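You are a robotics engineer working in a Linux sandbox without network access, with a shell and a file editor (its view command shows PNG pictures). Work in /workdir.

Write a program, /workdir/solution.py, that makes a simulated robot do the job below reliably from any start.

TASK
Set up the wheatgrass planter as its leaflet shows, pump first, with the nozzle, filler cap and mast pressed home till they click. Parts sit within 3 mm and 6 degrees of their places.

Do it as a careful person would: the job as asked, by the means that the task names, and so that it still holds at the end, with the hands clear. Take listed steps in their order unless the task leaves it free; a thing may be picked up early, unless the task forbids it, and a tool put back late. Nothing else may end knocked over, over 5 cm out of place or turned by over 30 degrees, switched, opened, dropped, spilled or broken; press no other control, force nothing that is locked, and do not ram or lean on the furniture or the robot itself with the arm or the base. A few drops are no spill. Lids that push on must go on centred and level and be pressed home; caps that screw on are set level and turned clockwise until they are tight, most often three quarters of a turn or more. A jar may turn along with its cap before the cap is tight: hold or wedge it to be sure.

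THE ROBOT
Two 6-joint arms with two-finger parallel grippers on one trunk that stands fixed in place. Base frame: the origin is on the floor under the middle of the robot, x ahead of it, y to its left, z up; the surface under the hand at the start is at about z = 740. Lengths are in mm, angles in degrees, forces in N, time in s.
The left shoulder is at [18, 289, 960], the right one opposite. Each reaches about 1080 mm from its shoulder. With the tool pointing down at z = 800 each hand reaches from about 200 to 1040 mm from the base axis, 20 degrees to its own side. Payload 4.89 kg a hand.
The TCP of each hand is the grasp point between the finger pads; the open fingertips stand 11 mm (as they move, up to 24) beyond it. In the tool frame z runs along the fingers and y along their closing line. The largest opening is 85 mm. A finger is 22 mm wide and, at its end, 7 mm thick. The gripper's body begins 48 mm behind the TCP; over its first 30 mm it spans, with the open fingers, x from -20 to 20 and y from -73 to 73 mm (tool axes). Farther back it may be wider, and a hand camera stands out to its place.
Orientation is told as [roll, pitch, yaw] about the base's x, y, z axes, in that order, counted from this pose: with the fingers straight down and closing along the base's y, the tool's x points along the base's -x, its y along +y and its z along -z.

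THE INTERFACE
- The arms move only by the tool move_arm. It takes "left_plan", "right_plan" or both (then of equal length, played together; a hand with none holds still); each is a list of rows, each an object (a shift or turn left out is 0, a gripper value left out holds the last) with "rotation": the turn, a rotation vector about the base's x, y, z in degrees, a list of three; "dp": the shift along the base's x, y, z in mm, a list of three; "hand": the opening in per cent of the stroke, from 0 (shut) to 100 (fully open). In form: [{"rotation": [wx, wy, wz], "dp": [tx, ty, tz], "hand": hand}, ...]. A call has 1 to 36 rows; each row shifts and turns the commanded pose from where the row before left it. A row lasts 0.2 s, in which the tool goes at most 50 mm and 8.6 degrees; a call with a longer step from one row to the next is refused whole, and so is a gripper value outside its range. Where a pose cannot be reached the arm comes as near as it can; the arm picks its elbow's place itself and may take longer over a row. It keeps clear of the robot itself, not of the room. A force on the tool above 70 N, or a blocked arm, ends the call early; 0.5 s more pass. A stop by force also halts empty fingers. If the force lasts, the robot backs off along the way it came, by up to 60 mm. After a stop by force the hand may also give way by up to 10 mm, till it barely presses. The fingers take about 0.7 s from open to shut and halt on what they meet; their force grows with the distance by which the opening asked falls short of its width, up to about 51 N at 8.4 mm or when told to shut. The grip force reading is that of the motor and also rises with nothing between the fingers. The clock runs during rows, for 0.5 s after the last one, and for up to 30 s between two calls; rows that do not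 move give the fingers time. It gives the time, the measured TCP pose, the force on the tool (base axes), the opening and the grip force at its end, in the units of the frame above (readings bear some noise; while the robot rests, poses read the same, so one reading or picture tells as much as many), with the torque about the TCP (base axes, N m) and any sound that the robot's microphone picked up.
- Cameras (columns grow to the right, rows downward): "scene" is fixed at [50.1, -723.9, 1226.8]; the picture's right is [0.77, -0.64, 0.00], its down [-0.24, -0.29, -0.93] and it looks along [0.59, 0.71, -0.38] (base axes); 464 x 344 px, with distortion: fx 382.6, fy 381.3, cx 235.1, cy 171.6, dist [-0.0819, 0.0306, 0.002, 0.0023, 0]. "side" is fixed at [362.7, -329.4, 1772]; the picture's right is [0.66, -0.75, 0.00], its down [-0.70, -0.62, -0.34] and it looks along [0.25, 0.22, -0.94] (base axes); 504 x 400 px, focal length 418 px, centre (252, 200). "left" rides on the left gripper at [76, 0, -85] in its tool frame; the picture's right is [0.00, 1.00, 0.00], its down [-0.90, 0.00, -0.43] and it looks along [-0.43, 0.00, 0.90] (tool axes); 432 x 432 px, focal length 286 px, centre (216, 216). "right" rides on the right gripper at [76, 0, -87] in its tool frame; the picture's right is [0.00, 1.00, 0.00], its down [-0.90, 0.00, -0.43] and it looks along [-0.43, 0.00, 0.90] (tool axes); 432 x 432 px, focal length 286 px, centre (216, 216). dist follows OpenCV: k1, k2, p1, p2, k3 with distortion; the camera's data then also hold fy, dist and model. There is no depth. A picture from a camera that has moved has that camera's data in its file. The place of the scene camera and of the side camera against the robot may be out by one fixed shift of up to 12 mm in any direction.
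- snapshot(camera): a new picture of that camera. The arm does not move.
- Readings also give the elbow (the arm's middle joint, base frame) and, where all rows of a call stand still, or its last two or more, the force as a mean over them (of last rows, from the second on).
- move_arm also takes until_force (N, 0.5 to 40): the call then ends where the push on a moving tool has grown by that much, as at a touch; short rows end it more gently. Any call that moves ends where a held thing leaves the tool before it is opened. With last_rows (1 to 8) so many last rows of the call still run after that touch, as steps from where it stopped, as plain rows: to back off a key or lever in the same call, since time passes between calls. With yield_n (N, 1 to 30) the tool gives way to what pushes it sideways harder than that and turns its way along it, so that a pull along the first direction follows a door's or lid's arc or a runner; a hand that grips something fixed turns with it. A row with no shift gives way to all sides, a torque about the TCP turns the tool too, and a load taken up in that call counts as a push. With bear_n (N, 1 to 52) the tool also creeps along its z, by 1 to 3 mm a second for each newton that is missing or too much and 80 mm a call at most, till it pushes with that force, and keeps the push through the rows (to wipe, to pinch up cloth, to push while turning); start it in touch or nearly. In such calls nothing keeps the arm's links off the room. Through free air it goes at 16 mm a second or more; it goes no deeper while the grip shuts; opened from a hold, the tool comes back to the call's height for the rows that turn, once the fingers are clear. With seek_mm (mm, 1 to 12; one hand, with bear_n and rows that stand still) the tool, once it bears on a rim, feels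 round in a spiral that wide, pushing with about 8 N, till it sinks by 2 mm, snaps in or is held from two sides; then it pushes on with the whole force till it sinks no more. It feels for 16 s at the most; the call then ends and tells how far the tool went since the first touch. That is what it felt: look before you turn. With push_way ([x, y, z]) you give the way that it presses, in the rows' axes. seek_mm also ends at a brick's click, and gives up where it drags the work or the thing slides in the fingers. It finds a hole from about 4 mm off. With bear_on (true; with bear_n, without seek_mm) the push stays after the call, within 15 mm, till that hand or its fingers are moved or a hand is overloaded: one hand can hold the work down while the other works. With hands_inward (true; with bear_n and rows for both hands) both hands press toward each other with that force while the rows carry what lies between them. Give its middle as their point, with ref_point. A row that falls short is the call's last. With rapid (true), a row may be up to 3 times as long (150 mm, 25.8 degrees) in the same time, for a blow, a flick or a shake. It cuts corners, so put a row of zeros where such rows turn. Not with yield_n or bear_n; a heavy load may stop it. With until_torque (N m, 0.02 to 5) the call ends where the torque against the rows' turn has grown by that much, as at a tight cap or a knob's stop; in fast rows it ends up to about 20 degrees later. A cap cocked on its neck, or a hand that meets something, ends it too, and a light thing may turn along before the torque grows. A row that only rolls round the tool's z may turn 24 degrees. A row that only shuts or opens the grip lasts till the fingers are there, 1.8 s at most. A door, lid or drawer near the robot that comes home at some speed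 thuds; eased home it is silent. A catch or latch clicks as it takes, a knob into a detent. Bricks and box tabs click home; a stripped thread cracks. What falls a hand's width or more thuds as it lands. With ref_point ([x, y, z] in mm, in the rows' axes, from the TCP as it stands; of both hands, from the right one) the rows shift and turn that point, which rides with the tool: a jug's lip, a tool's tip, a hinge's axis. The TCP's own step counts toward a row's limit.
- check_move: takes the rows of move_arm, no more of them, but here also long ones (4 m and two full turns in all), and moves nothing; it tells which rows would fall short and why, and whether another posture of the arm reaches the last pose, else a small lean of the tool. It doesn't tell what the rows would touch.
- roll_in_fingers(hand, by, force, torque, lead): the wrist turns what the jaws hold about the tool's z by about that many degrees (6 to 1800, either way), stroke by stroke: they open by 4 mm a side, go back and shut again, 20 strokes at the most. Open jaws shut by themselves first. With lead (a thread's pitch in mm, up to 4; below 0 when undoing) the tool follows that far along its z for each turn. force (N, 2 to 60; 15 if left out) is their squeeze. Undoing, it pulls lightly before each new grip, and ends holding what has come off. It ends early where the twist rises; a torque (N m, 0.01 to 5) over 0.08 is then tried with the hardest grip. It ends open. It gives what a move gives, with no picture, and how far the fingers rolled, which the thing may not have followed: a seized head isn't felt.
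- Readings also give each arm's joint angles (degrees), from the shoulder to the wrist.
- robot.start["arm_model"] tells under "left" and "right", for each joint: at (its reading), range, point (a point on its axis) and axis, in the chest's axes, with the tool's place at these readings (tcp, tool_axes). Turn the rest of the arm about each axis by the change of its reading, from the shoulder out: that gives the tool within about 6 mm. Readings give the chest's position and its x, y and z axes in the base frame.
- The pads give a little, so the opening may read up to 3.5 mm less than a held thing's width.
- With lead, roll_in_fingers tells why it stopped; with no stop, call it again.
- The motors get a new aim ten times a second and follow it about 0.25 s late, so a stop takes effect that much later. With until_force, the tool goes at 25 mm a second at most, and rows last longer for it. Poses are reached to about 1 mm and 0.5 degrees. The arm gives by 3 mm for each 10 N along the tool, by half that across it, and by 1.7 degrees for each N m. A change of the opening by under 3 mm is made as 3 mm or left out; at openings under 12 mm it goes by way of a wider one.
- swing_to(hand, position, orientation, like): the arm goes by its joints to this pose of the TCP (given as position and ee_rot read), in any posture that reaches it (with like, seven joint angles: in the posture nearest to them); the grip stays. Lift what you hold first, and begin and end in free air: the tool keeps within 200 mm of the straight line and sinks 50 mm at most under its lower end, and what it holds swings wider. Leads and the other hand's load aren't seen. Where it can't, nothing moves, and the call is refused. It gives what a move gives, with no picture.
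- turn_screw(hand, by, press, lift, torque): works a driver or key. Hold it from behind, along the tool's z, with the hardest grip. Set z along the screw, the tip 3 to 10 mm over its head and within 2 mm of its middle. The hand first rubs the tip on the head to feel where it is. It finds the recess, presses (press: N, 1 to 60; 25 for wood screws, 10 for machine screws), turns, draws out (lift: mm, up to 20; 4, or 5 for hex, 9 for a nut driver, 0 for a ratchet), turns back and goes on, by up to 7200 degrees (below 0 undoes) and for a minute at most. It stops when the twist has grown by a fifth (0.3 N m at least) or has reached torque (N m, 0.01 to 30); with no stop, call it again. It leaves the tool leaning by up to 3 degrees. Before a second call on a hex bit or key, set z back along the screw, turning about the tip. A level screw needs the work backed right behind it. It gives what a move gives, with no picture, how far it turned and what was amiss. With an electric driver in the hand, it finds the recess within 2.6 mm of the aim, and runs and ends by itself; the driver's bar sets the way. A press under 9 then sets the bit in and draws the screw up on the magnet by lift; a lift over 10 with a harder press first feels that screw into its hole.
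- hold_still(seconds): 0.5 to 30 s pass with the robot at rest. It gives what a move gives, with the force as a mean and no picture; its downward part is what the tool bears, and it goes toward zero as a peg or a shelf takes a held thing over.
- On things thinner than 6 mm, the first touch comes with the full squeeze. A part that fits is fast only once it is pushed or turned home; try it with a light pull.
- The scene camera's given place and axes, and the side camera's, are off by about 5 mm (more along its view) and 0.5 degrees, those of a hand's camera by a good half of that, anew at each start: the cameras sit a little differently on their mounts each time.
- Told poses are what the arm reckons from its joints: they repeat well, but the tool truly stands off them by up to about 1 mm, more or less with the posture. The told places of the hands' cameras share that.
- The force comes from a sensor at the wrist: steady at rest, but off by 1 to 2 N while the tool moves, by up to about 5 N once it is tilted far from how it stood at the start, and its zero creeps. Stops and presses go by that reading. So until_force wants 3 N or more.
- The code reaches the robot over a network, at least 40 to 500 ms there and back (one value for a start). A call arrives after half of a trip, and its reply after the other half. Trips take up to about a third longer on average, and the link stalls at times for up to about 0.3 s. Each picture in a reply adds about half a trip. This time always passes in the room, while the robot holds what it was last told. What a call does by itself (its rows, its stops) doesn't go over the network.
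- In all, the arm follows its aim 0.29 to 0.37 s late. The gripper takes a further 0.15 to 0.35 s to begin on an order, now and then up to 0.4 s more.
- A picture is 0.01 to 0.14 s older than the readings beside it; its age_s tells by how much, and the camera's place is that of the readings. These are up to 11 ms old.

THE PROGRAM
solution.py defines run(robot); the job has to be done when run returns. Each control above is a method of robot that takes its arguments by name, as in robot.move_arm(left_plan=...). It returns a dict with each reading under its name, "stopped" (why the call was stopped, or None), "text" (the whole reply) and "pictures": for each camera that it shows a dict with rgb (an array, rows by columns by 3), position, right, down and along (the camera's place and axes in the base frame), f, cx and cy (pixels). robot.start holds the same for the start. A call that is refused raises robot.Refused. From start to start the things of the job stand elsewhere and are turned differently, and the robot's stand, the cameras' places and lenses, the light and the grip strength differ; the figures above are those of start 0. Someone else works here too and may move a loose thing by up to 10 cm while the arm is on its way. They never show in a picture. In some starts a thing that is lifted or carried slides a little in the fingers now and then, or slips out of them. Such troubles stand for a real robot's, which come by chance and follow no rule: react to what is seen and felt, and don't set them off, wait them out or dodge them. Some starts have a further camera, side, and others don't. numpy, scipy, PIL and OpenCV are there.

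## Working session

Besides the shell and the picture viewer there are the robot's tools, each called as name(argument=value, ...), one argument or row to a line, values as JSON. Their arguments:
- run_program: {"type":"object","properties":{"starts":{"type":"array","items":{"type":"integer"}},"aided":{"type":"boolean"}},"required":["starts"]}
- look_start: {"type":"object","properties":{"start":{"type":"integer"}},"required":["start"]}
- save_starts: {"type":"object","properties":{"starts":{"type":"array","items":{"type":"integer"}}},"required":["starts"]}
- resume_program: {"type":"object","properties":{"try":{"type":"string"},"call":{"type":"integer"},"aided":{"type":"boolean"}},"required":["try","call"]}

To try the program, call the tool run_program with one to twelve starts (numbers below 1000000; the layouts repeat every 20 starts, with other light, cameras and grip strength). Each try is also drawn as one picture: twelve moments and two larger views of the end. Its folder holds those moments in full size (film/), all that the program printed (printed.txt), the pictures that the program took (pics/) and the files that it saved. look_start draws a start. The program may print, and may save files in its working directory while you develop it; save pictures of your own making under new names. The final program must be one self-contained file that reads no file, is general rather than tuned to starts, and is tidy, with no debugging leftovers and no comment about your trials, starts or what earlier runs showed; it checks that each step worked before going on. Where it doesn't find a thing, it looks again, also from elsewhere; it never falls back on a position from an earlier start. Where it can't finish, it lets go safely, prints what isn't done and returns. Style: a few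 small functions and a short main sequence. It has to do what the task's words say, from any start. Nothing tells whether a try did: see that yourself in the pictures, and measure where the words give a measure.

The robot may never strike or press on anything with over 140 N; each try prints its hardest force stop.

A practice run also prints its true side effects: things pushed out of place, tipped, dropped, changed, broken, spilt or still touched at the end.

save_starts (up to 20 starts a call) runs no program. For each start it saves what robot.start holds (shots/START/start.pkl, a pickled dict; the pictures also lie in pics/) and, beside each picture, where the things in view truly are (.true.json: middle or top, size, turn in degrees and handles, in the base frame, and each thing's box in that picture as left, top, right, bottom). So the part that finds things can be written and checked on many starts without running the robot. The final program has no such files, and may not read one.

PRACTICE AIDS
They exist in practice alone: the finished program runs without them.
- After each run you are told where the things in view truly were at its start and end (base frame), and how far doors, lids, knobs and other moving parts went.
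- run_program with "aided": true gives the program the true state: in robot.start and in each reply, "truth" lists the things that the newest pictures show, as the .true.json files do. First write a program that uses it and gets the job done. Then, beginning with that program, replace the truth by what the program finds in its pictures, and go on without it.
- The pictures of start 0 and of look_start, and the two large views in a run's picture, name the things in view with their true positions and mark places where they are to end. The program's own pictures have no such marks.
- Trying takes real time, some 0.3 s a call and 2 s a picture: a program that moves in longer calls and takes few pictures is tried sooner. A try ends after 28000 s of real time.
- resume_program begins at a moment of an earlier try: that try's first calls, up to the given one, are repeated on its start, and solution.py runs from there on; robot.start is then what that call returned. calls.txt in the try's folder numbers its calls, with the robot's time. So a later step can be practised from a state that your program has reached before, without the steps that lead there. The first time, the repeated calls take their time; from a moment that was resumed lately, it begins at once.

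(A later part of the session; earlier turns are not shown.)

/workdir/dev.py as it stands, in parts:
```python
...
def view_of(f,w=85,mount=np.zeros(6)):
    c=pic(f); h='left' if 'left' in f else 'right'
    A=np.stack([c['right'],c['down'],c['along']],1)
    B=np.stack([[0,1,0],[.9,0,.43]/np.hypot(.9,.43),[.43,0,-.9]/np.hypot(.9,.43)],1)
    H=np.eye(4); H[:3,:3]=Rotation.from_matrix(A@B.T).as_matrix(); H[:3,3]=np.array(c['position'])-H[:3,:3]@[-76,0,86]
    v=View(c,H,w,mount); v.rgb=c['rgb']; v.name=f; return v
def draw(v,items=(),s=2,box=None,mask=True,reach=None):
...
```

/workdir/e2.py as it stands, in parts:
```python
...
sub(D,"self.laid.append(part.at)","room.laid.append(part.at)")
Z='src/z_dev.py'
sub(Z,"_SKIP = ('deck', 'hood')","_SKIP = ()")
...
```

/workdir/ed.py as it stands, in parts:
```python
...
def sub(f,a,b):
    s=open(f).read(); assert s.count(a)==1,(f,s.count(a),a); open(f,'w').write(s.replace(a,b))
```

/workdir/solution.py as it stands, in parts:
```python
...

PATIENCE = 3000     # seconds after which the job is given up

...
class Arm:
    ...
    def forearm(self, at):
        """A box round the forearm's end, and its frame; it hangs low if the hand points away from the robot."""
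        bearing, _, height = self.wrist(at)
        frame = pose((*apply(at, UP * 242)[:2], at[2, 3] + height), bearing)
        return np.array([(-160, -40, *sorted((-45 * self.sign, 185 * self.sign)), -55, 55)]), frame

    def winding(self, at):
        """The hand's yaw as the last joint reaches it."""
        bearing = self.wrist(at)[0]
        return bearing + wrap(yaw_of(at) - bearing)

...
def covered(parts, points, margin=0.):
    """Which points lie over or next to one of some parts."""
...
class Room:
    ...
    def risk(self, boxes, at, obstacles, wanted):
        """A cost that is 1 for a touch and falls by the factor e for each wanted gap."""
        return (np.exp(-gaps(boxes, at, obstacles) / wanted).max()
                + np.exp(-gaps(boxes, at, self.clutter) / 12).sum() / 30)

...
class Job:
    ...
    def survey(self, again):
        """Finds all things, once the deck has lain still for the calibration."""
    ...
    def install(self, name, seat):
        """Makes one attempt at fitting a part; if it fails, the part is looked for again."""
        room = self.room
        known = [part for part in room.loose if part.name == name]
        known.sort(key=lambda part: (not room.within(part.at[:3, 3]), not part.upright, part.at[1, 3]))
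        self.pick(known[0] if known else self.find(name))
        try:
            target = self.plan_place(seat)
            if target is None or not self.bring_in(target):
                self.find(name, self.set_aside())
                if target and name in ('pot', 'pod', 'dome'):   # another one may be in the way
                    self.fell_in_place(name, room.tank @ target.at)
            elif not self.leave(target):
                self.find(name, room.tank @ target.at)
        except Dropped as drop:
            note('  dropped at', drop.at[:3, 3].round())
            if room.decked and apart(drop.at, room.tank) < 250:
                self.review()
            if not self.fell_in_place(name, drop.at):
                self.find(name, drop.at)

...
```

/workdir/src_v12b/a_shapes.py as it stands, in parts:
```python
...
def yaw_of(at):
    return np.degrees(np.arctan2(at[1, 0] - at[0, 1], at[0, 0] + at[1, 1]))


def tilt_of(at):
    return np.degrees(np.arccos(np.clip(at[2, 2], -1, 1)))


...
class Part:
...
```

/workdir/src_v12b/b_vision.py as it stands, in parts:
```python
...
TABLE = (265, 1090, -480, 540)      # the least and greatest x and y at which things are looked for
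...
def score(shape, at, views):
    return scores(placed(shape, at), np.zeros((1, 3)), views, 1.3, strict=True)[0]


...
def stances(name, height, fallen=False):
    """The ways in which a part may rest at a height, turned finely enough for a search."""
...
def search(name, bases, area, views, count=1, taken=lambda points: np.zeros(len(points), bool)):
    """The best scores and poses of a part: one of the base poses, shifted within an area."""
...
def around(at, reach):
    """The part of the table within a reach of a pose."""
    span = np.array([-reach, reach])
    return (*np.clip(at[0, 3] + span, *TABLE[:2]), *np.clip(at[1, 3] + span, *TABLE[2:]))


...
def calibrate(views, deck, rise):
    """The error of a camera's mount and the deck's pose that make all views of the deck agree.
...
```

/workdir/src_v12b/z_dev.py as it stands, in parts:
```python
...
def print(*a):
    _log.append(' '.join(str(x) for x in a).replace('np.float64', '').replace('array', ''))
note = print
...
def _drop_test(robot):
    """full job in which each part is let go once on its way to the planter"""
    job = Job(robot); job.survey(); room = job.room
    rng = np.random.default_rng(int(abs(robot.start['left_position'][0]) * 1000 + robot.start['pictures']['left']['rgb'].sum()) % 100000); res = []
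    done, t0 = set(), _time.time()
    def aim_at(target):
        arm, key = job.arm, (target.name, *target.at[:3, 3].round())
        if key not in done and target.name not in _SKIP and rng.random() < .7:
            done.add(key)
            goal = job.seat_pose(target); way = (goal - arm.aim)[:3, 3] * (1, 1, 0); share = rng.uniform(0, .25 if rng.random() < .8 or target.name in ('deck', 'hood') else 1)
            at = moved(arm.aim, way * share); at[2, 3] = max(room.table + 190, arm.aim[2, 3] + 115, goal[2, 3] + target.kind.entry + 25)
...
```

View /workdir/runs/037_start79/film.png

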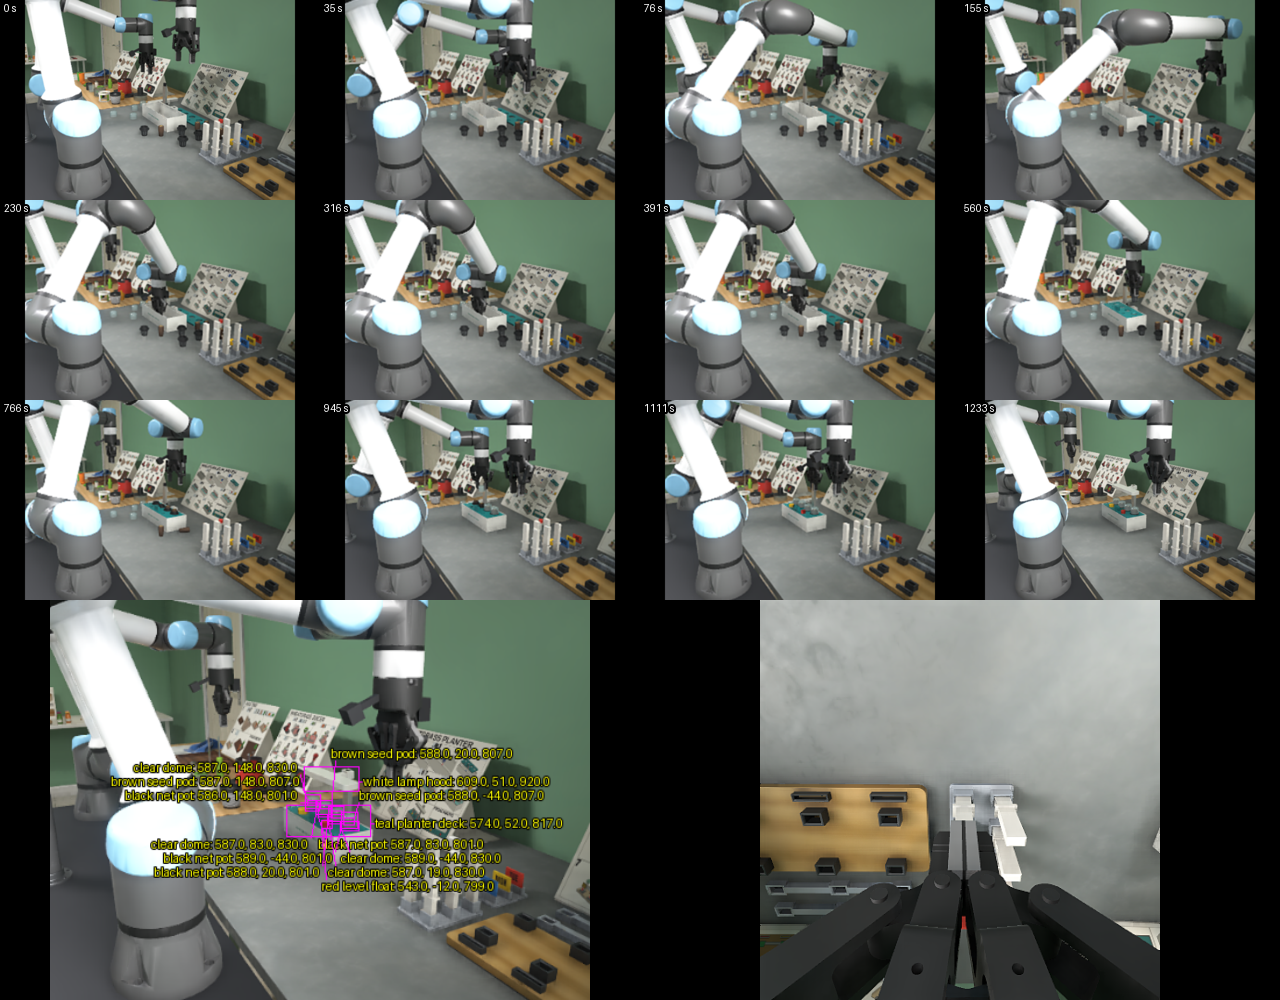

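View /workdir/runs/037_start76/film.png

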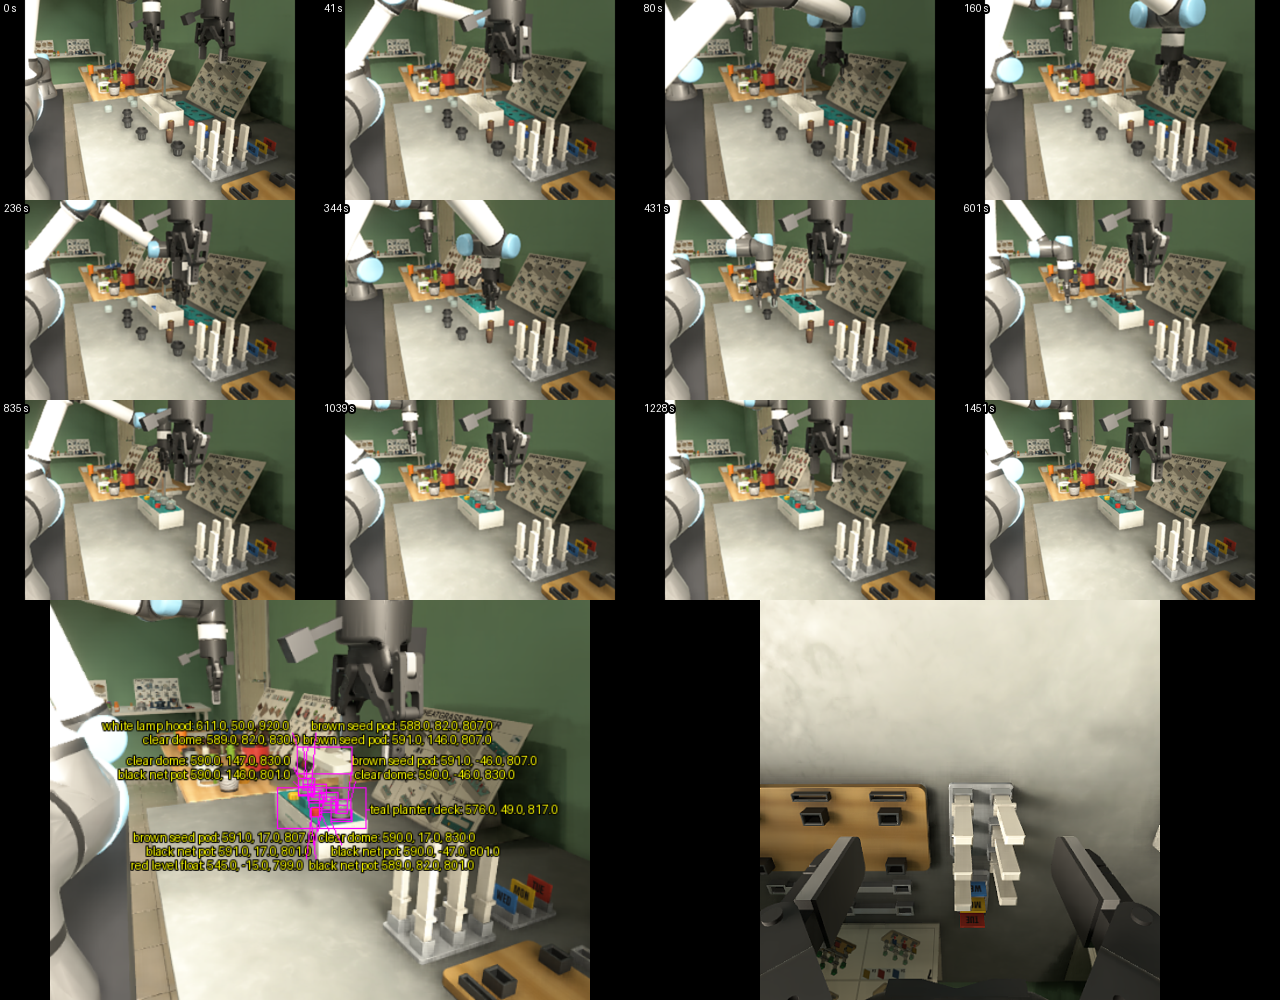

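```bash
cd /workdir && cat > t41.py <<'EOF'
import glob,os,sys,cv2,numpy as np
d=glob.glob('runs/'+sys.argv[1])[0]; lo,hi=float(sys.argv[2]),float(sys.argv[3]); out=sys.argv[4]
F=[f for f in sorted(glob.glob(d+'/pics/*.png'),key=lambda f:int(os.path.basename(f).split('_')[0])) if '/000_' not in f]
N=[(int(l.split()[0]),float(l.split()[1])) for l in open(d+'/calls.txt') if 'snapshot' in l]
S=[(n,t,f) for (n,t),f in zip(N,F) if lo<=t<=hi]; w=6 if len(S)<=36 else 9; px=1440//w
ims=[]
for n,t,f in S:
    im=cv2.resize(cv2.imread(f),(px,px),interpolation=cv2.INTER_AREA); cv2.putText(im,f'{n} {t:.0f}s',(3,14),0,.45,(0,255,255),1); ims.append(im)
while len(ims)%w: ims.append(ims[0]*0)
cv2.imwrite(out,np.vstack([np.hstack(ims[i:i+w]) for i in range(0,len(ims),w)])); print(len(S))
EOF
python t41.py 037_start79 140 560 v/a.png; python t41.py 037_start76 780 1460 v/b.png; cut -c1-60 runs/037_start79/calls.txt | sed -n 44,250p | awk '{printf "%s:%s%s ", $1,$2,($4=="snapshot"?"*":"")}'
```

```text
51
82
44:118.8 45:123.6 46:129.2 47:129.4* 48:130.7 49:133.5 50:135.7 51:138.8 52:143.2 53:145.8 54:147.2 55:148.6 56:152.0 57:152.2* 58:154.8 59:155.0* 60:164.9 61:165.1* 62:166.9 63:169.8 64:172.2 65:174.4 66:179.3 67:179.4* 68:181.8 69:182.0* 70:191.5 71:191.6* 72:193.5 73:196.3 74:198.6 75:206.7 76:208.7 77:208.9* 78:211.5 79:212.7 80:214.4 81:215.4 82:215.6* 83:216.7 84:218.0 85:219.2 86:220.9 87:221.9 88:222.1* 89:223.2 90:224.4 91:225.7 92:227.3 93:228.9 94:230.0 95:230.2* 96:231.3 97:232.5 98:233.7 99:235.3 100:236.3 101:236.5* 102:237.7 103:238.9 104:240.5 105:242.1 106:243.1 107:243.3* 108:244.5 109:245.7 110:246.9 111:248.6 112:249.6 113:249.7* 114:250.9 115:252.1 116:253.6 117:255.2 118:256.3 119:256.4* 120:257.6 121:258.8 122:260.1 123:261.7 124:262.9 125:263.1* 126:264.2 127:265.5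 128:266.9 129:268.5 130:270.2 131:271.2 132:271.4* 133:272.5 134:273.7 135:274.9 136:276.5 137:277.5 138:277.7* 139:278.8 140:280.1 141:281.7 142:283.3 143:284.4 144:284.5* 145:285.7 146:286.9 147:288.1 148:289.8 149:290.8 150:290.9* 151:292.1 152:293.3 153:294.6 154:296.2 155:297.3 156:297.4* 157:298.6 158:299.8 159:303.3 160:303.5* 161:306.3 162:306.5* 163:310.0 164:310.2* 165:312.8 166:314.0 167:315.7 168:316.8 169:316.9* 170:318.1 171:319.3 172:320.6 173:322.3 174:323.3 175:323.4* 176:324.6 177:325.8 178:327.1 179:328.7 180:330.4 181:331.4 182:331.6* 183:332.7 184:333.9 185:335.2 186:336.8 187:337.8 188:338.0* 189:339.2 190:340.4 191:341.9 192:343.5 193:344.6 194:344.7* 195:345.9 196:347.1 197:348.4 198:350.0 199:351.6 200:353.2 201:354.3 202:354.4* 203:355.6 204:356.8 205:358.1 206:359.7 207:360.7 208:360.9* 209:362.1 210:363.3 211:364.5 212:366.1 213:367.1 214:367.3* 215:368.5 216:369.7 217:371.0 218:372.6 219:374.2 220:375.5 221:375.6* 222:376.8 223:378.0 224:379.2 225:380.9 226:381.9 227:382.1* 228:383.2 229:384.4 230:386.0 231:387.6 232:388.7 233:388.9* 234:390.0 235:391.4 236:392.6 237:394.3 238:395.3 239:395.5* 240:396.6 241:397.8 242:399.1 243:400.8 244:401.8 245:402.0* 246:403.1 247:404.3 248:407.8 249:408.0* 250:410.8 
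```

View /workdir/v/a.png

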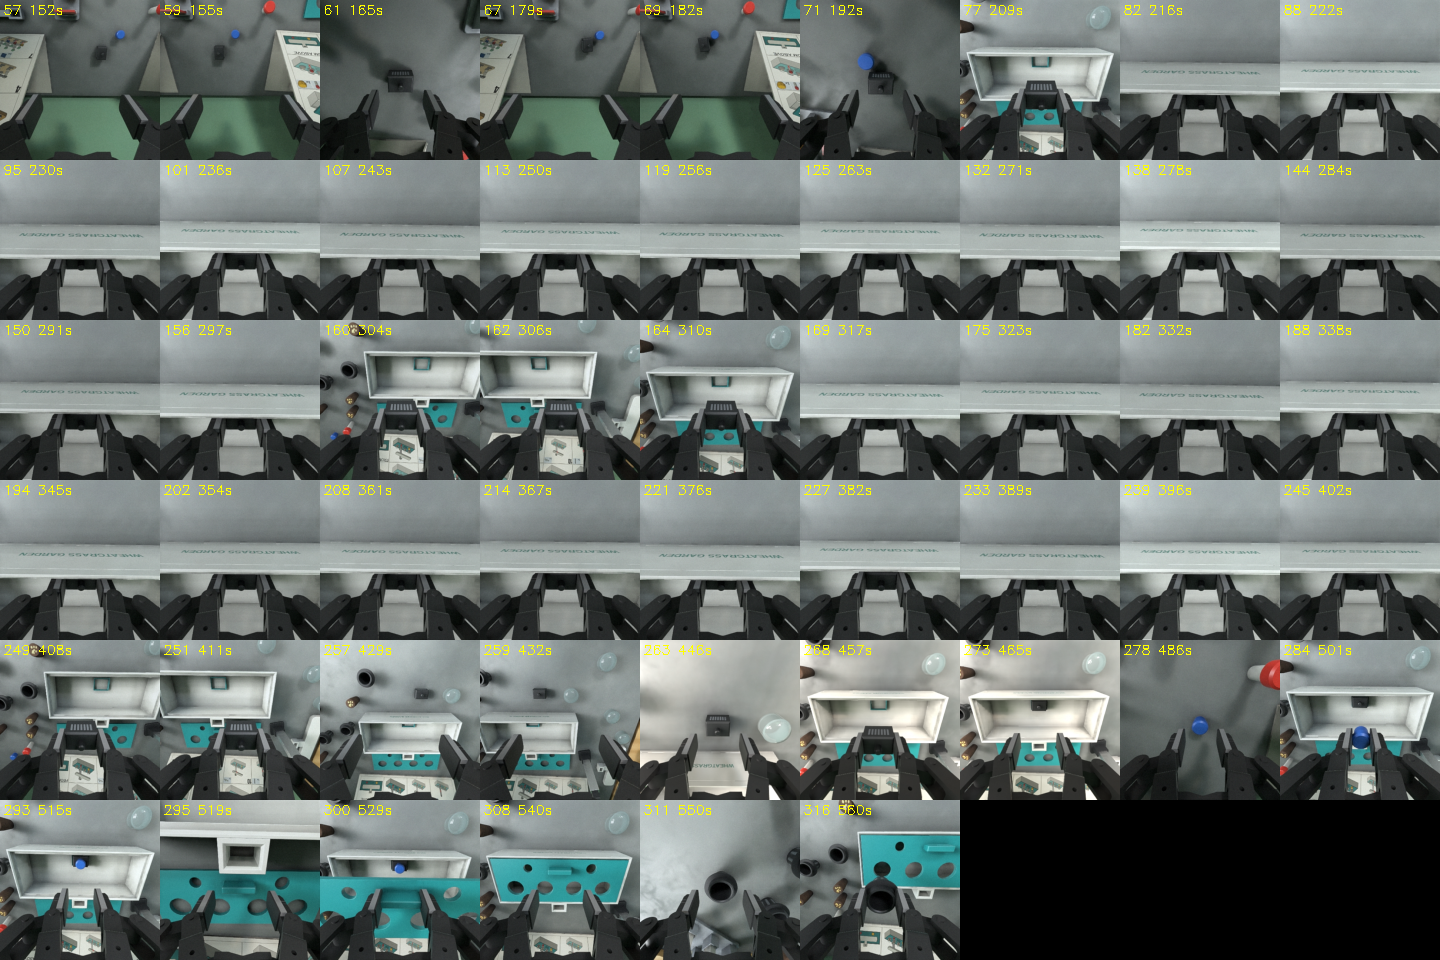

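View /workdir/v/b.png

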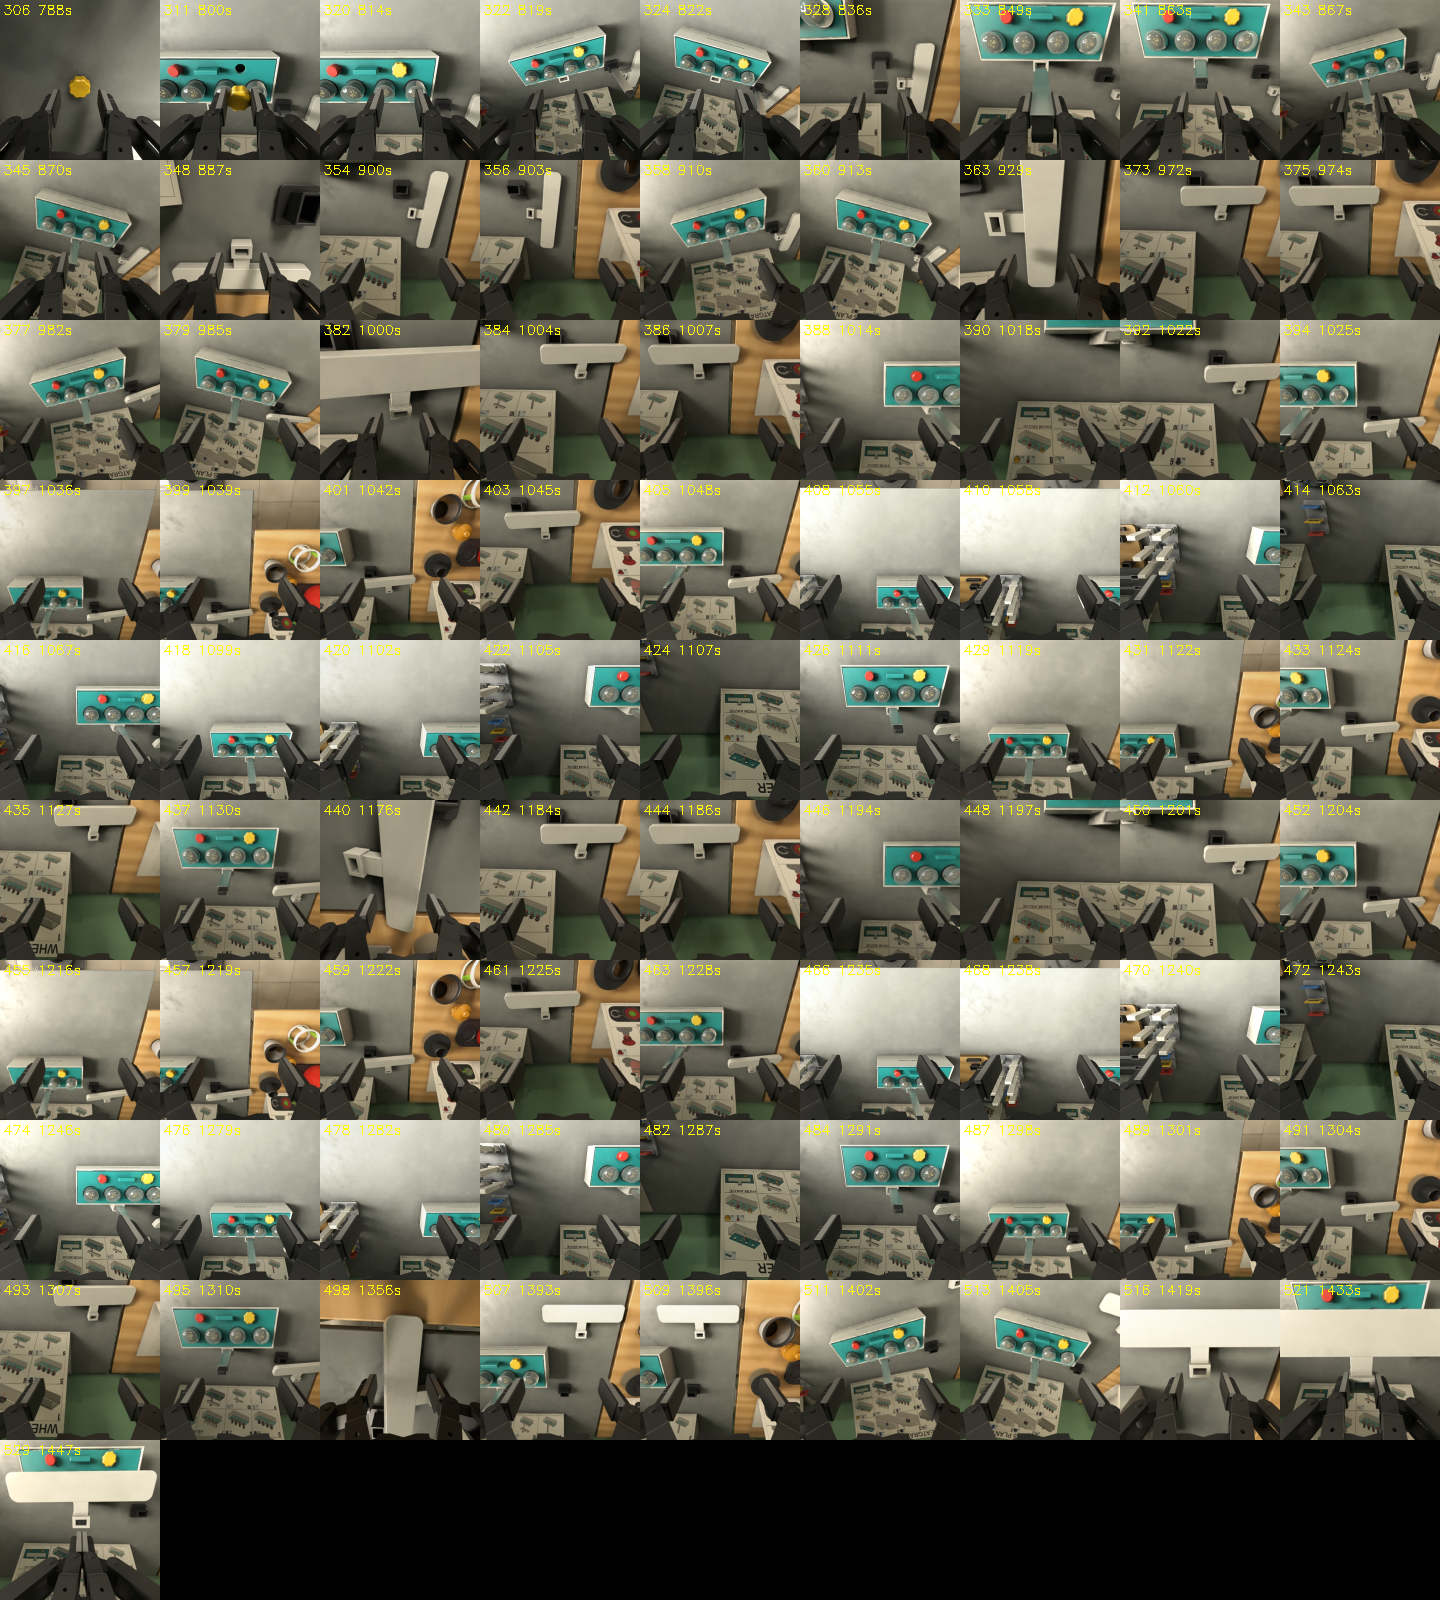

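```bash
cd /workdir && cat > t42.py <<'EOF'
from dev import *
def loadrun(d):
    d=glob.glob('runs/'+d)[0]
    F=[f for f in sorted(glob.glob(d+'/pics/*.png'),key=lambda f:int(os.path.basename(f).split('_')[0])) if '/000_' not in f]
    N=[int(l.split()[0]) for l in open(d+'/calls.txt') if 'snapshot' in l]
    return dict(zip(N,F)),N
def mount_of(M,N,k):
    V=[view_of(M[n]) for n in N[k:k+9]]
    deck=search('deck',stances('deck',740),TABLE,V[:5])[0][1]
    return calibrate(V,deck,0)[0]
if __name__=='__main__':
    M,N=loadrun('037_start76'); m=mount_of(M,N,0); print(m.round(1))
    W={382:45,440:60,498:60,363:60,348:45}
    V={n:view_of(M[n],W.get(n,85),m) for n in (354,356,373,375,382,384,386,440,498)}
    ims=[]
    for ns in ((354,356),(373,375),(384,386),(373,375,382),(384,386,440),(384,386,498)):
        vs=[V[n] for n in ns]
        hits=search('hood',stances('hood',740,True),around(vs[0].hand,200),vs,2)
        print(ns,[(round(v,2),at[:3,3].round(),round(yaw_of(at)),round(tilt_of(at)),[round(score(Part('hood',at).shape,at,[w]),2) for w in vs]) for v,at in hits])
        ims.append(draw(vs[-1],[(Part('hood',hits[0][1]).shape,hits[0][1])],s=1))
    cv2.imwrite('v/a.png',np.vstack([np.hstack(ims[:3]),np.hstack(ims[3:])]))
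EOF
timeout 500 python t42.py; grep -n "FALLEN = " -A22 src/a_shapes.py
```

```text
[-2.8 -0.7 -0.6  0.3  0.1  0.2]
(354, 356) [(np.float64(0.87), array([755., 277., 740.]), -97, 0, [np.float64(0.86), np.float64(0.88)]), (np.float64(0.63), array([769., 387., 740.]), 83, 0, [np.float64(0.65), np.float64(0.61)])]
(373, 375) [(np.float64(0.5), array([782., 320., 740.]), -1, 0, [np.float64(0.48), np.float64(0.52)]), (np.float64(0.38), array([699., 295., 740.]), 3, 0, [np.float64(0.36), np.float64(0.4)])]
(384, 386) [(np.float64(0.44), array([911., 134., 740.]), -1, 0, [np.float64(0.47), np.float64(0.38)]), (np.float64(0.41), array([784., 320., 740.]), 0, 0, [np.float64(0.38), np.float64(0.45)])]
(373, 375, 382) [(np.float64(0.43), array([784., 319., 740.]), 3, 0, [np.float64(0.56), np.float64(0.43), np.float64(0.21)]), (np.float64(0.35), array([700., 292., 740.]), -1, 0, [np.float64(0.37), np.float64(0.32), np.float64(0.38)])]
(384, 386, 440) [(np.float64(0.44), array([911., 134., 740.]), -1, 0, [np.float64(0.47), np.float64(0.38), np.float64(0.0)]), (np.float64(0.38), array([784., 320., 740.]), 0, 0, [np.float64(0.39), np.float64(0.39), np.float64(0.33)])]
(384, 386, 498) [(np.float64(0.44), array([911., 134., 740.]), -1, 0, [np.float64(0.47), np.float64(0.38), np.float64(0.0)]), (np.float64(0.39), array([784., 320., 740.]), 1, 0, [np.float64(0.37), np.float64(0.36), np.float64(0.5)])]
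263:FALLEN = {
264-    'pump': ([(90, 0), (0, 90), (140, 0)], [17], np.vstack([PUMP, tube((4, 4), (25, 39), 'glossy')])),
265-    'nozzle': ([(0, 84), (0, 180)], [15], np.vstack([NOZZLE, tube((9, 9), (0, 12), 'blue')])),
266-    'pot': ([(0, 72), (0, 180)], [31, 12], np.vstack([POT, tube((13.1, 16.5), (0, 30), 'shiny'),
267-                                                      tube((17.2, 17.2), (34, 43), 'shiny')])),
268-    'pod': ([(0, 86)], [30, 14], POD),
269-    'dome': ([(0, 90), (0, 180)], [16], DOME),
270-    'float': ([(0, 85)], [43, 18], np.vstack([FLOAT_HEAD, STEM])),
271-    'cap': ([(0, 64), (0, 90), (0, 180)], [15.5], np.vstack([CAP_HEAD, PLUG])),
272-    'mast': ([(90, 0), (0, 90)], [96, 65], np.vstack([between_heights(TENON, 134, 154), SHAFT])),
273-}
274-
275-# The leaflet's steps: each part and its seat in the planter's frame.
276-STEPS = [('pump', (*CRADLE, 5)), ('nozzle', (*CRADLE, 33)), ('deck', (0, 0, 62)),
277-         *[(name, (*hole, height)) for name, height in (('pot', 40), ('pod', 43), ('dome', 73)) for hole in POT_HOLES],
278-         ('float', (*FLOAT_HOLE, 32)), ('cap', (*CAP_HOLE, 62)), ('mast', (*SOCKET, 36)), ('hood', (*SOCKET, 170))]
279-
280-
281-@dataclass(eq=False)
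282-class Part:
283-    name: str
284-    at: np.ndarray
285-    views: list = field(default_factory=list)   # the pictures in which it was found again
```

View /workdir/v/a.png

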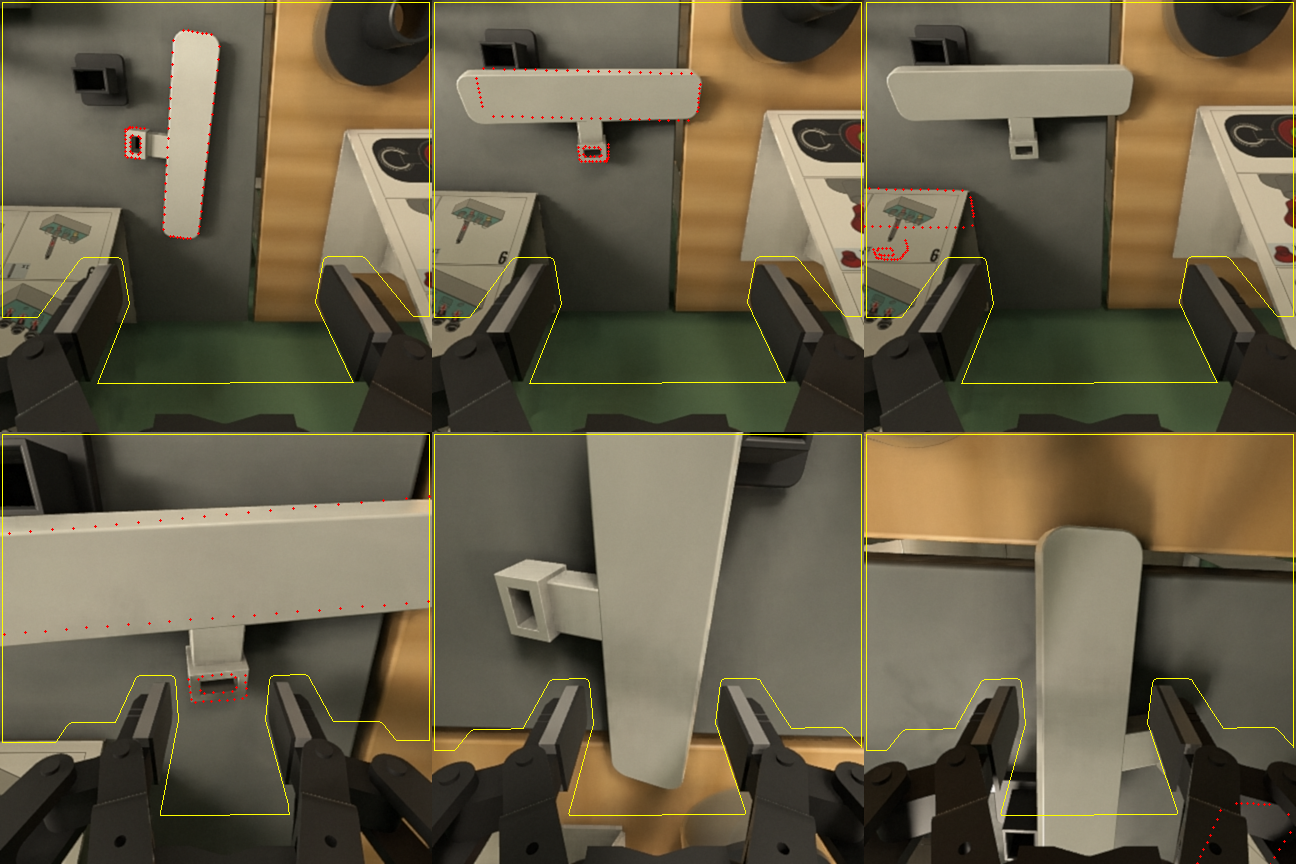

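run_program(
  starts=[87,5],
)

```text
start 87: the program ran to its end; ended at 844 s after 338 calls; force stops 0; side effects: none; picture: runs/041_start87/film.png
truly, at the start (base frame, mm): black water pump middle [507.0, -164.0, 759.0], turned -11.0 degrees; teal planter deck middle [735.0, 97.0, 755.0], turned -88.0 degrees; black net pot middle [474.0, -81.0, 761.0], turned -105.0 degrees; brown seed pod middle [351.0, -96.0, 764.0], turned -37.0 degrees; clear dome middle [431.0, 161.0, 757.0], turned 136.0 degrees; black net pot middle [730.0, -194.0, 761.0], turned -54.0 degrees; brown seed pod middle [756.0, -81.0, 764.0], turned 124.0 degrees; clear dome middle [759.0, 311.0, 757.0], turned 179.0 degrees; black net pot middle [423.0, 21.0, 761.0], turned -85.0 degrees; brown seed pod middle [428.0, -243.0, 764.0], turned 114.0 degrees; clear dome middle [454.0, 361.0, 757.0], turned -21.0 degrees; black net pot middle [571.0, -120.0, 761.0], turned 76.0 degrees; brown seed pod middle [845.0, -205.0, 764.0], turned 45.0 degrees; clear dome middle [410.0, 275.0, 757.0], turned 76.0 degrees; red level float middle [588.0, -181.0, 767.0], turned -98.0 degrees; white lamp hood middle [755.0, 396.0, 750.0], turned 180.0 degrees
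truly, at the end (base frame, mm): black water pump middle [552.0, 101.0, 764.0], turned -90.0 degrees; teal planter deck middle [576.0, 101.0, 817.0], turned -90.0 degrees; black net pot middle [591.0, 132.0, 801.0], turned -105.0 degrees; brown seed pod middle [590.0, 132.0, 807.0], turned -36.0 degrees; clear dome middle [590.0, 4.0, 830.0], turned 136.0 degrees; black net pot middle [590.0, 4.0, 801.0], turned -103.0 degrees; brown seed pod middle [591.0, 196.0, 807.0], turned -156.0 degrees; clear dome middle [590.0, 131.0, 830.0], turned -76.0 degrees; black net pot middle [590.0, 196.0, 801.0], turned -85.0 degrees; brown seed pod middle [590.0, 4.0, 807.0], turned 115.0 degrees; clear dome middle [590.0, 197.0, 830.0], turned -66.0 degrees; black net pot middle [590.0, 68.0, 801.0], turned 14.0 degrees; brown seed pod middle [590.0, 68.0, 807.0], turned 45.0 degrees; clear dome middle [590.0, 68.0, 830.0], turned 46.0 degrees; red level float middle [545.0, 36.0, 799.0], turned -98.0 degrees; white lamp hood middle [611.0, 100.0, 920.0], turned -91.0 degrees
  seated 0.94 [ 0.5 -0.3]
The planter is set up. | calls 338 real 1220 s

start 5: the program ran to its end; ended at 736 s after 345 calls; force stops 0; side effects: none; picture: runs/041_start5/film.png
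truly, at the start (base frame, mm): black water pump middle [788.0, -97.0, 759.0], turned 125.0 degrees; teal planter deck middle [782.0, 84.0, 755.0], turned -90.0 degrees; black net pot middle [753.0, -185.0, 761.0], turned 176.0 degrees; brown seed pod middle [514.0, 92.0, 764.0], turned 53.0 degrees; clear dome middle [560.0, 365.0, 757.0], turned -48.0 degrees; black net pot middle [574.0, -102.0, 761.0], turned -107.0 degrees; brown seed pod middle [375.0, 60.0, 764.0], turned -48.0 degrees; clear dome middle [428.0, 125.0, 757.0], turned 126.0 degrees; black net pot middle [823.0, -166.0, 761.0], turned -106.0 degrees; brown seed pod middle [636.0, -92.0, 764.0], turned -102.0 degrees; clear dome middle [462.0, 378.0, 757.0], turned 124.0 degrees; black net pot middle [402.0, -128.0, 761.0], turned 68.0 degrees; brown seed pod middle [841.0, -271.0, 764.0], turned 118.0 degrees; clear dome middle [510.0, 176.0, 757.0], turned 145.0 degrees; red level float middle [682.0, -174.0, 767.0], turned -162.0 degrees; white lamp hood middle [821.0, 396.0, 750.0], turned -174.0 degrees
truly, at the end (base frame, mm): black water pump middle [602.0, 101.0, 764.0], turned 90.0 degrees; teal planter deck middle [626.0, 100.0, 817.0], turned -90.0 degrees; black net pot middle [639.0, 4.0, 801.0], turned 175.0 degrees; brown seed pod middle [640.0, 197.0, 807.0], turned 52.0 degrees; clear dome middle [640.0, 131.0, 830.0], turned -93.0 degrees; black net pot middle [640.0, 197.0, 801.0], turned -158.0 degrees; brown seed pod middle [641.0, 131.0, 807.0], turned -47.0 degrees; clear dome middle [638.0, 4.0, 830.0], turned 125.0 degrees; black net pot middle [639.0, 69.0, 801.0], turned -108.0 degrees; brown seed pod middle [639.0, 70.0, 807.0], turned -12.0 degrees; clear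 dome middle [640.0, 197.0, 830.0], turned -11.0 degrees; black net pot middle [641.0, 132.0, 801.0], turned 68.0 degrees; brown seed pod middle [640.0, 4.0, 807.0], turned -142.0 degrees; clear dome middle [639.0, 69.0, 830.0], turned 116.0 degrees; red level float middle [595.0, 37.0, 799.0], turned -162.0 degrees; white lamp hood middle [661.0, 100.0, 920.0], turned -90.0 degrees
  seated 0.96 [1.6 0.5]
The planter is set up. | calls 345 real 1161 s
```

```bash
cd /workdir && for r in 041_start87 041_start5; do echo $r; grep -n "gauge\|^table\|dropped\|aside\|Setback\|grip failed\|blocked" runs/$r/log.txt; done; sed -n 281,316p src/a_shapes.py; grep -n "def set_aside" -A30 src/d_job.py
```

```text
041_start87
11:gauge [736.   97.7 739.7] 0.73 0.98 0.96 0.98 1.00
21:gauge [736.7  98.3 739.7] 0.73 0.99 0.96 0.99
22:table 739.7 [ 4.6  1.   4.5  0.1 -0.1  0.8] [-3.2 -0.6 -4.5  0.3 -0.1  0.1]
041_start5
11:gauge [781.7  85.1 738.9] 0.72 1.00 0.98 0.99 1.00
21:gauge [782.3  84.8 738.9] 0.65 0.99 0.96 1.00
22:table 738.9 [-2.4 -3.8  3.6 -0.2  0.2  0.2] [-0.5 -1.4  4.1 -0.1  0.3  0. ]
@dataclass(eq=False)
class Part:
    name: str
    at: np.ndarray
    views: list = field(default_factory=list)   # the pictures in which it was found again

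    @property
    def kind(self):
        return KINDS[self.name]

    @property
    def upright(self):
        return tilt_of(self.at) < 30

    @property
    def shape(self):
        if self.name in FALLEN and 30 < tilt_of(self.at) < 150:
            return FALLEN[self.name][2]
        return POT if self.name == 'pot' and not self.upright else self.kind.shape     # without its mouth

    def under(self, frame):
        """The part, with its pose taken as one within a frame."""
        return Part(self.name, frame @ self.at)

    def points(self):
        x, y, _ = self.kind.grip
        inner = LEAFLET_FACE if self.name == 'leaflet' else [(x, y, 0), (x, y, self.kind.height)]
        return apply(self.at, np.vstack([self.shape[:, :3], inner]))


def resting(name, turn):
    """The pose of a part that is turned by a rotation vector and rests on the plane z = 0."""
    part = Part(name, pose(turn=turn))
    return moved(part.at, -apply(part.at, part.kind.spots[0][0]) * (1, 1, 0) - UP * part.points()[:, 2].min()
                 if not part.upright else (0, 0, 0))

525:    def set_aside(self):
526-        """Puts the load on a free place of the table, as upright as the hand can bring it; gives its pose."""
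527-        arm, room, load, options = self.arm, self.room, self.arm.load, []
528-        rest, obstacles, opening = footing(load, arm.opening, 2), room.obstacles(), arm.opening + 14
529-        wanted, reach = (65, 100) if askew(load) else (130, 1000)    # a poor hold does not last far
530-        for place in room.free_places(arm.at, arm.sign, wanted) if rest is not None else []:
531-            for yaw in range(0, 360, 30):
532-                part = Part(load.name, place @ pose(yaw=yaw) @ rest)
533-                at = part.at @ np.linalg.inv(load.at)
534-                if arm.reaches(moved(at, UP * 80)) and arm.reaches(at) and arm.reaches(pose(place[:3, 3] + UP * 120)):
535-                    cost = (room.risk(hand_boxes(opening), at, obstacles, 12) + apart(at, arm.at) / reach
536-                            + room.risk(*arm.forearm(at), obstacles, 12)
537-                            + abs(arm.winding(at) - arm.winding(arm.at)) / 900)
538-                    if part.kind.period or not part.upright:    # it should be easy to take next, and not lie as before
539-                        cost += min((option[0] for option in self.options(part, arm)), default=9)
540-                    cost += .5 * sum(apart(part.at, earlier) < 120 and part.at[:3, 2] @ earlier[:3, 2] > .7
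541-                                     for earlier in room.laid)
542-                    options.append((cost, at, part))
543-        for cost, at, part in sorted(options, key=lambda option: option[0])[:24]:
544-            if arm.confirms(at):
545-                note(f'  aside {cost:.2f}', part.at[:3, 3].round(), round(tilt_of(part.at)), round(tilt_of(at)))
546-                self.travel(moved(at, UP * 25))
547-                arm.lower(27 if part.upright else 25, 4)
548-                arm.open_to(opening)
549-                arm.rise(at[2, 3] + 80)
550-                room.laid.append(part.at)
551-                return part.at
552-        raise Trouble(f'there is no room to put the {load.name} down')
553-
554-    # ------------------------------------------------------------ placing
555-
```

```bash
cd /workdir && python - <<'EOF'
from ed import *
sub(D,'''                            + room.risk(*arm.forearm(at), obstacles, 12)
                            + abs(arm.winding(at) - arm.winding(arm.at)) / 900)
''','''                            + room.risk(*arm.forearm(at), obstacles, 12)
                            + min(covered([part], np.vstack([obstacles, room.clutter]), 12).sum() / 4, 12)
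                            + abs(arm.winding(at) - arm.winding(arm.at)) / 900)
''')
sub(D,'''            note('  dropped at', drop.at[:3, 3].round())
''','''            print(f'Setback: {drop}.')
            note('  dropped at', drop.at[:3, 3].round())
''')
sub('src/z_dev.py','job.survey(); room','job.survey(False); room')
EOF
./build.sh && sed -i 's/^PATIENCE = 3000 /PATIENCE = 400 /' solution.py && grep -n "^PATIENCE" solution.py
```

```text
1675 solution.py
661:PATIENCE = 400     # seconds after which the job is given up
```

resume_program(
  try="037_start87",
  call=20,
)

```text
start 87: the program ran to its end; ended at 453 s after 153 calls; force stops 0; side effects: none; picture: runs/042_start87/film.png
truly, at the start (base frame, mm): black water pump middle [507.0, -164.0, 759.0], turned -11.0 degrees; teal planter deck middle [735.0, 97.0, 755.0], turned -88.0 degrees; black net pot middle [474.0, -81.0, 761.0], turned -105.0 degrees; brown seed pod middle [351.0, -96.0, 764.0], turned -37.0 degrees; clear dome middle [431.0, 161.0, 757.0], turned 136.0 degrees; black net pot middle [730.0, -194.0, 761.0], turned -54.0 degrees; brown seed pod middle [756.0, -81.0, 764.0], turned 124.0 degrees; clear dome middle [759.0, 311.0, 757.0], turned 179.0 degrees; black net pot middle [423.0, 21.0, 761.0], turned -85.0 degrees; brown seed pod middle [428.0, -243.0, 764.0], turned 114.0 degrees; clear dome middle [454.0, 361.0, 757.0], turned -21.0 degrees; black net pot middle [571.0, -120.0, 761.0], turned 76.0 degrees; brown seed pod middle [845.0, -205.0, 764.0], turned 45.0 degrees; clear dome middle [410.0, 275.0, 757.0], turned 76.0 degrees; red level float middle [588.0, -181.0, 767.0], turned -98.0 degrees; white lamp hood middle [755.0, 396.0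, 750.0], turned 180.0 degrees
truly, at the end (base frame, mm): black water pump middle [552.0, 100.0, 764.0], turned -90.0 degrees; teal planter deck middle [575.0, 99.0, 817.0], turned -90.0 degrees; black net pot middle [474.0, -81.0, 761.0], turned -105.0 degrees; brown seed pod middle [351.0, -96.0, 764.0], turned -37.0 degrees; clear dome middle [431.0, 161.0, 757.0], turned 136.0 degrees; black net pot middle [590.0, 3.0, 801.0], turned -114.0 degrees; brown seed pod middle [756.0, -81.0, 764.0], turned 124.0 degrees; clear dome middle [759.0, 311.0, 757.0], turned 179.0 degrees; black net pot middle [423.0, 21.0, 761.0], turned -85.0 degrees; brown seed pod middle [428.0, -243.0, 764.0], turned 114.0 degrees; clear dome middle [454.0, 361.0, 757.0], turned -21.0 degrees; black net pot middle [590.0, 66.0, 801.0], turned 116.0 degrees; brown seed pod middle [845.0, -205.0, 764.0], turned 45.0 degrees; clear dome middle [410.0, 275.0, 757.0], turned 76.0 degrees; red level float middle [588.0, -181.0, 767.0], turned -98.0 degrees; white lamp hood middle [755.0, 396.0, 750.0], turned 180.0 degrees
Setback: the job is taking too long.
Not in place: pot, pot, pod, pod, pod, pod, dome, dome, dome, dome, float, cap, mast, hood. | calls 153 real 431 s
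```

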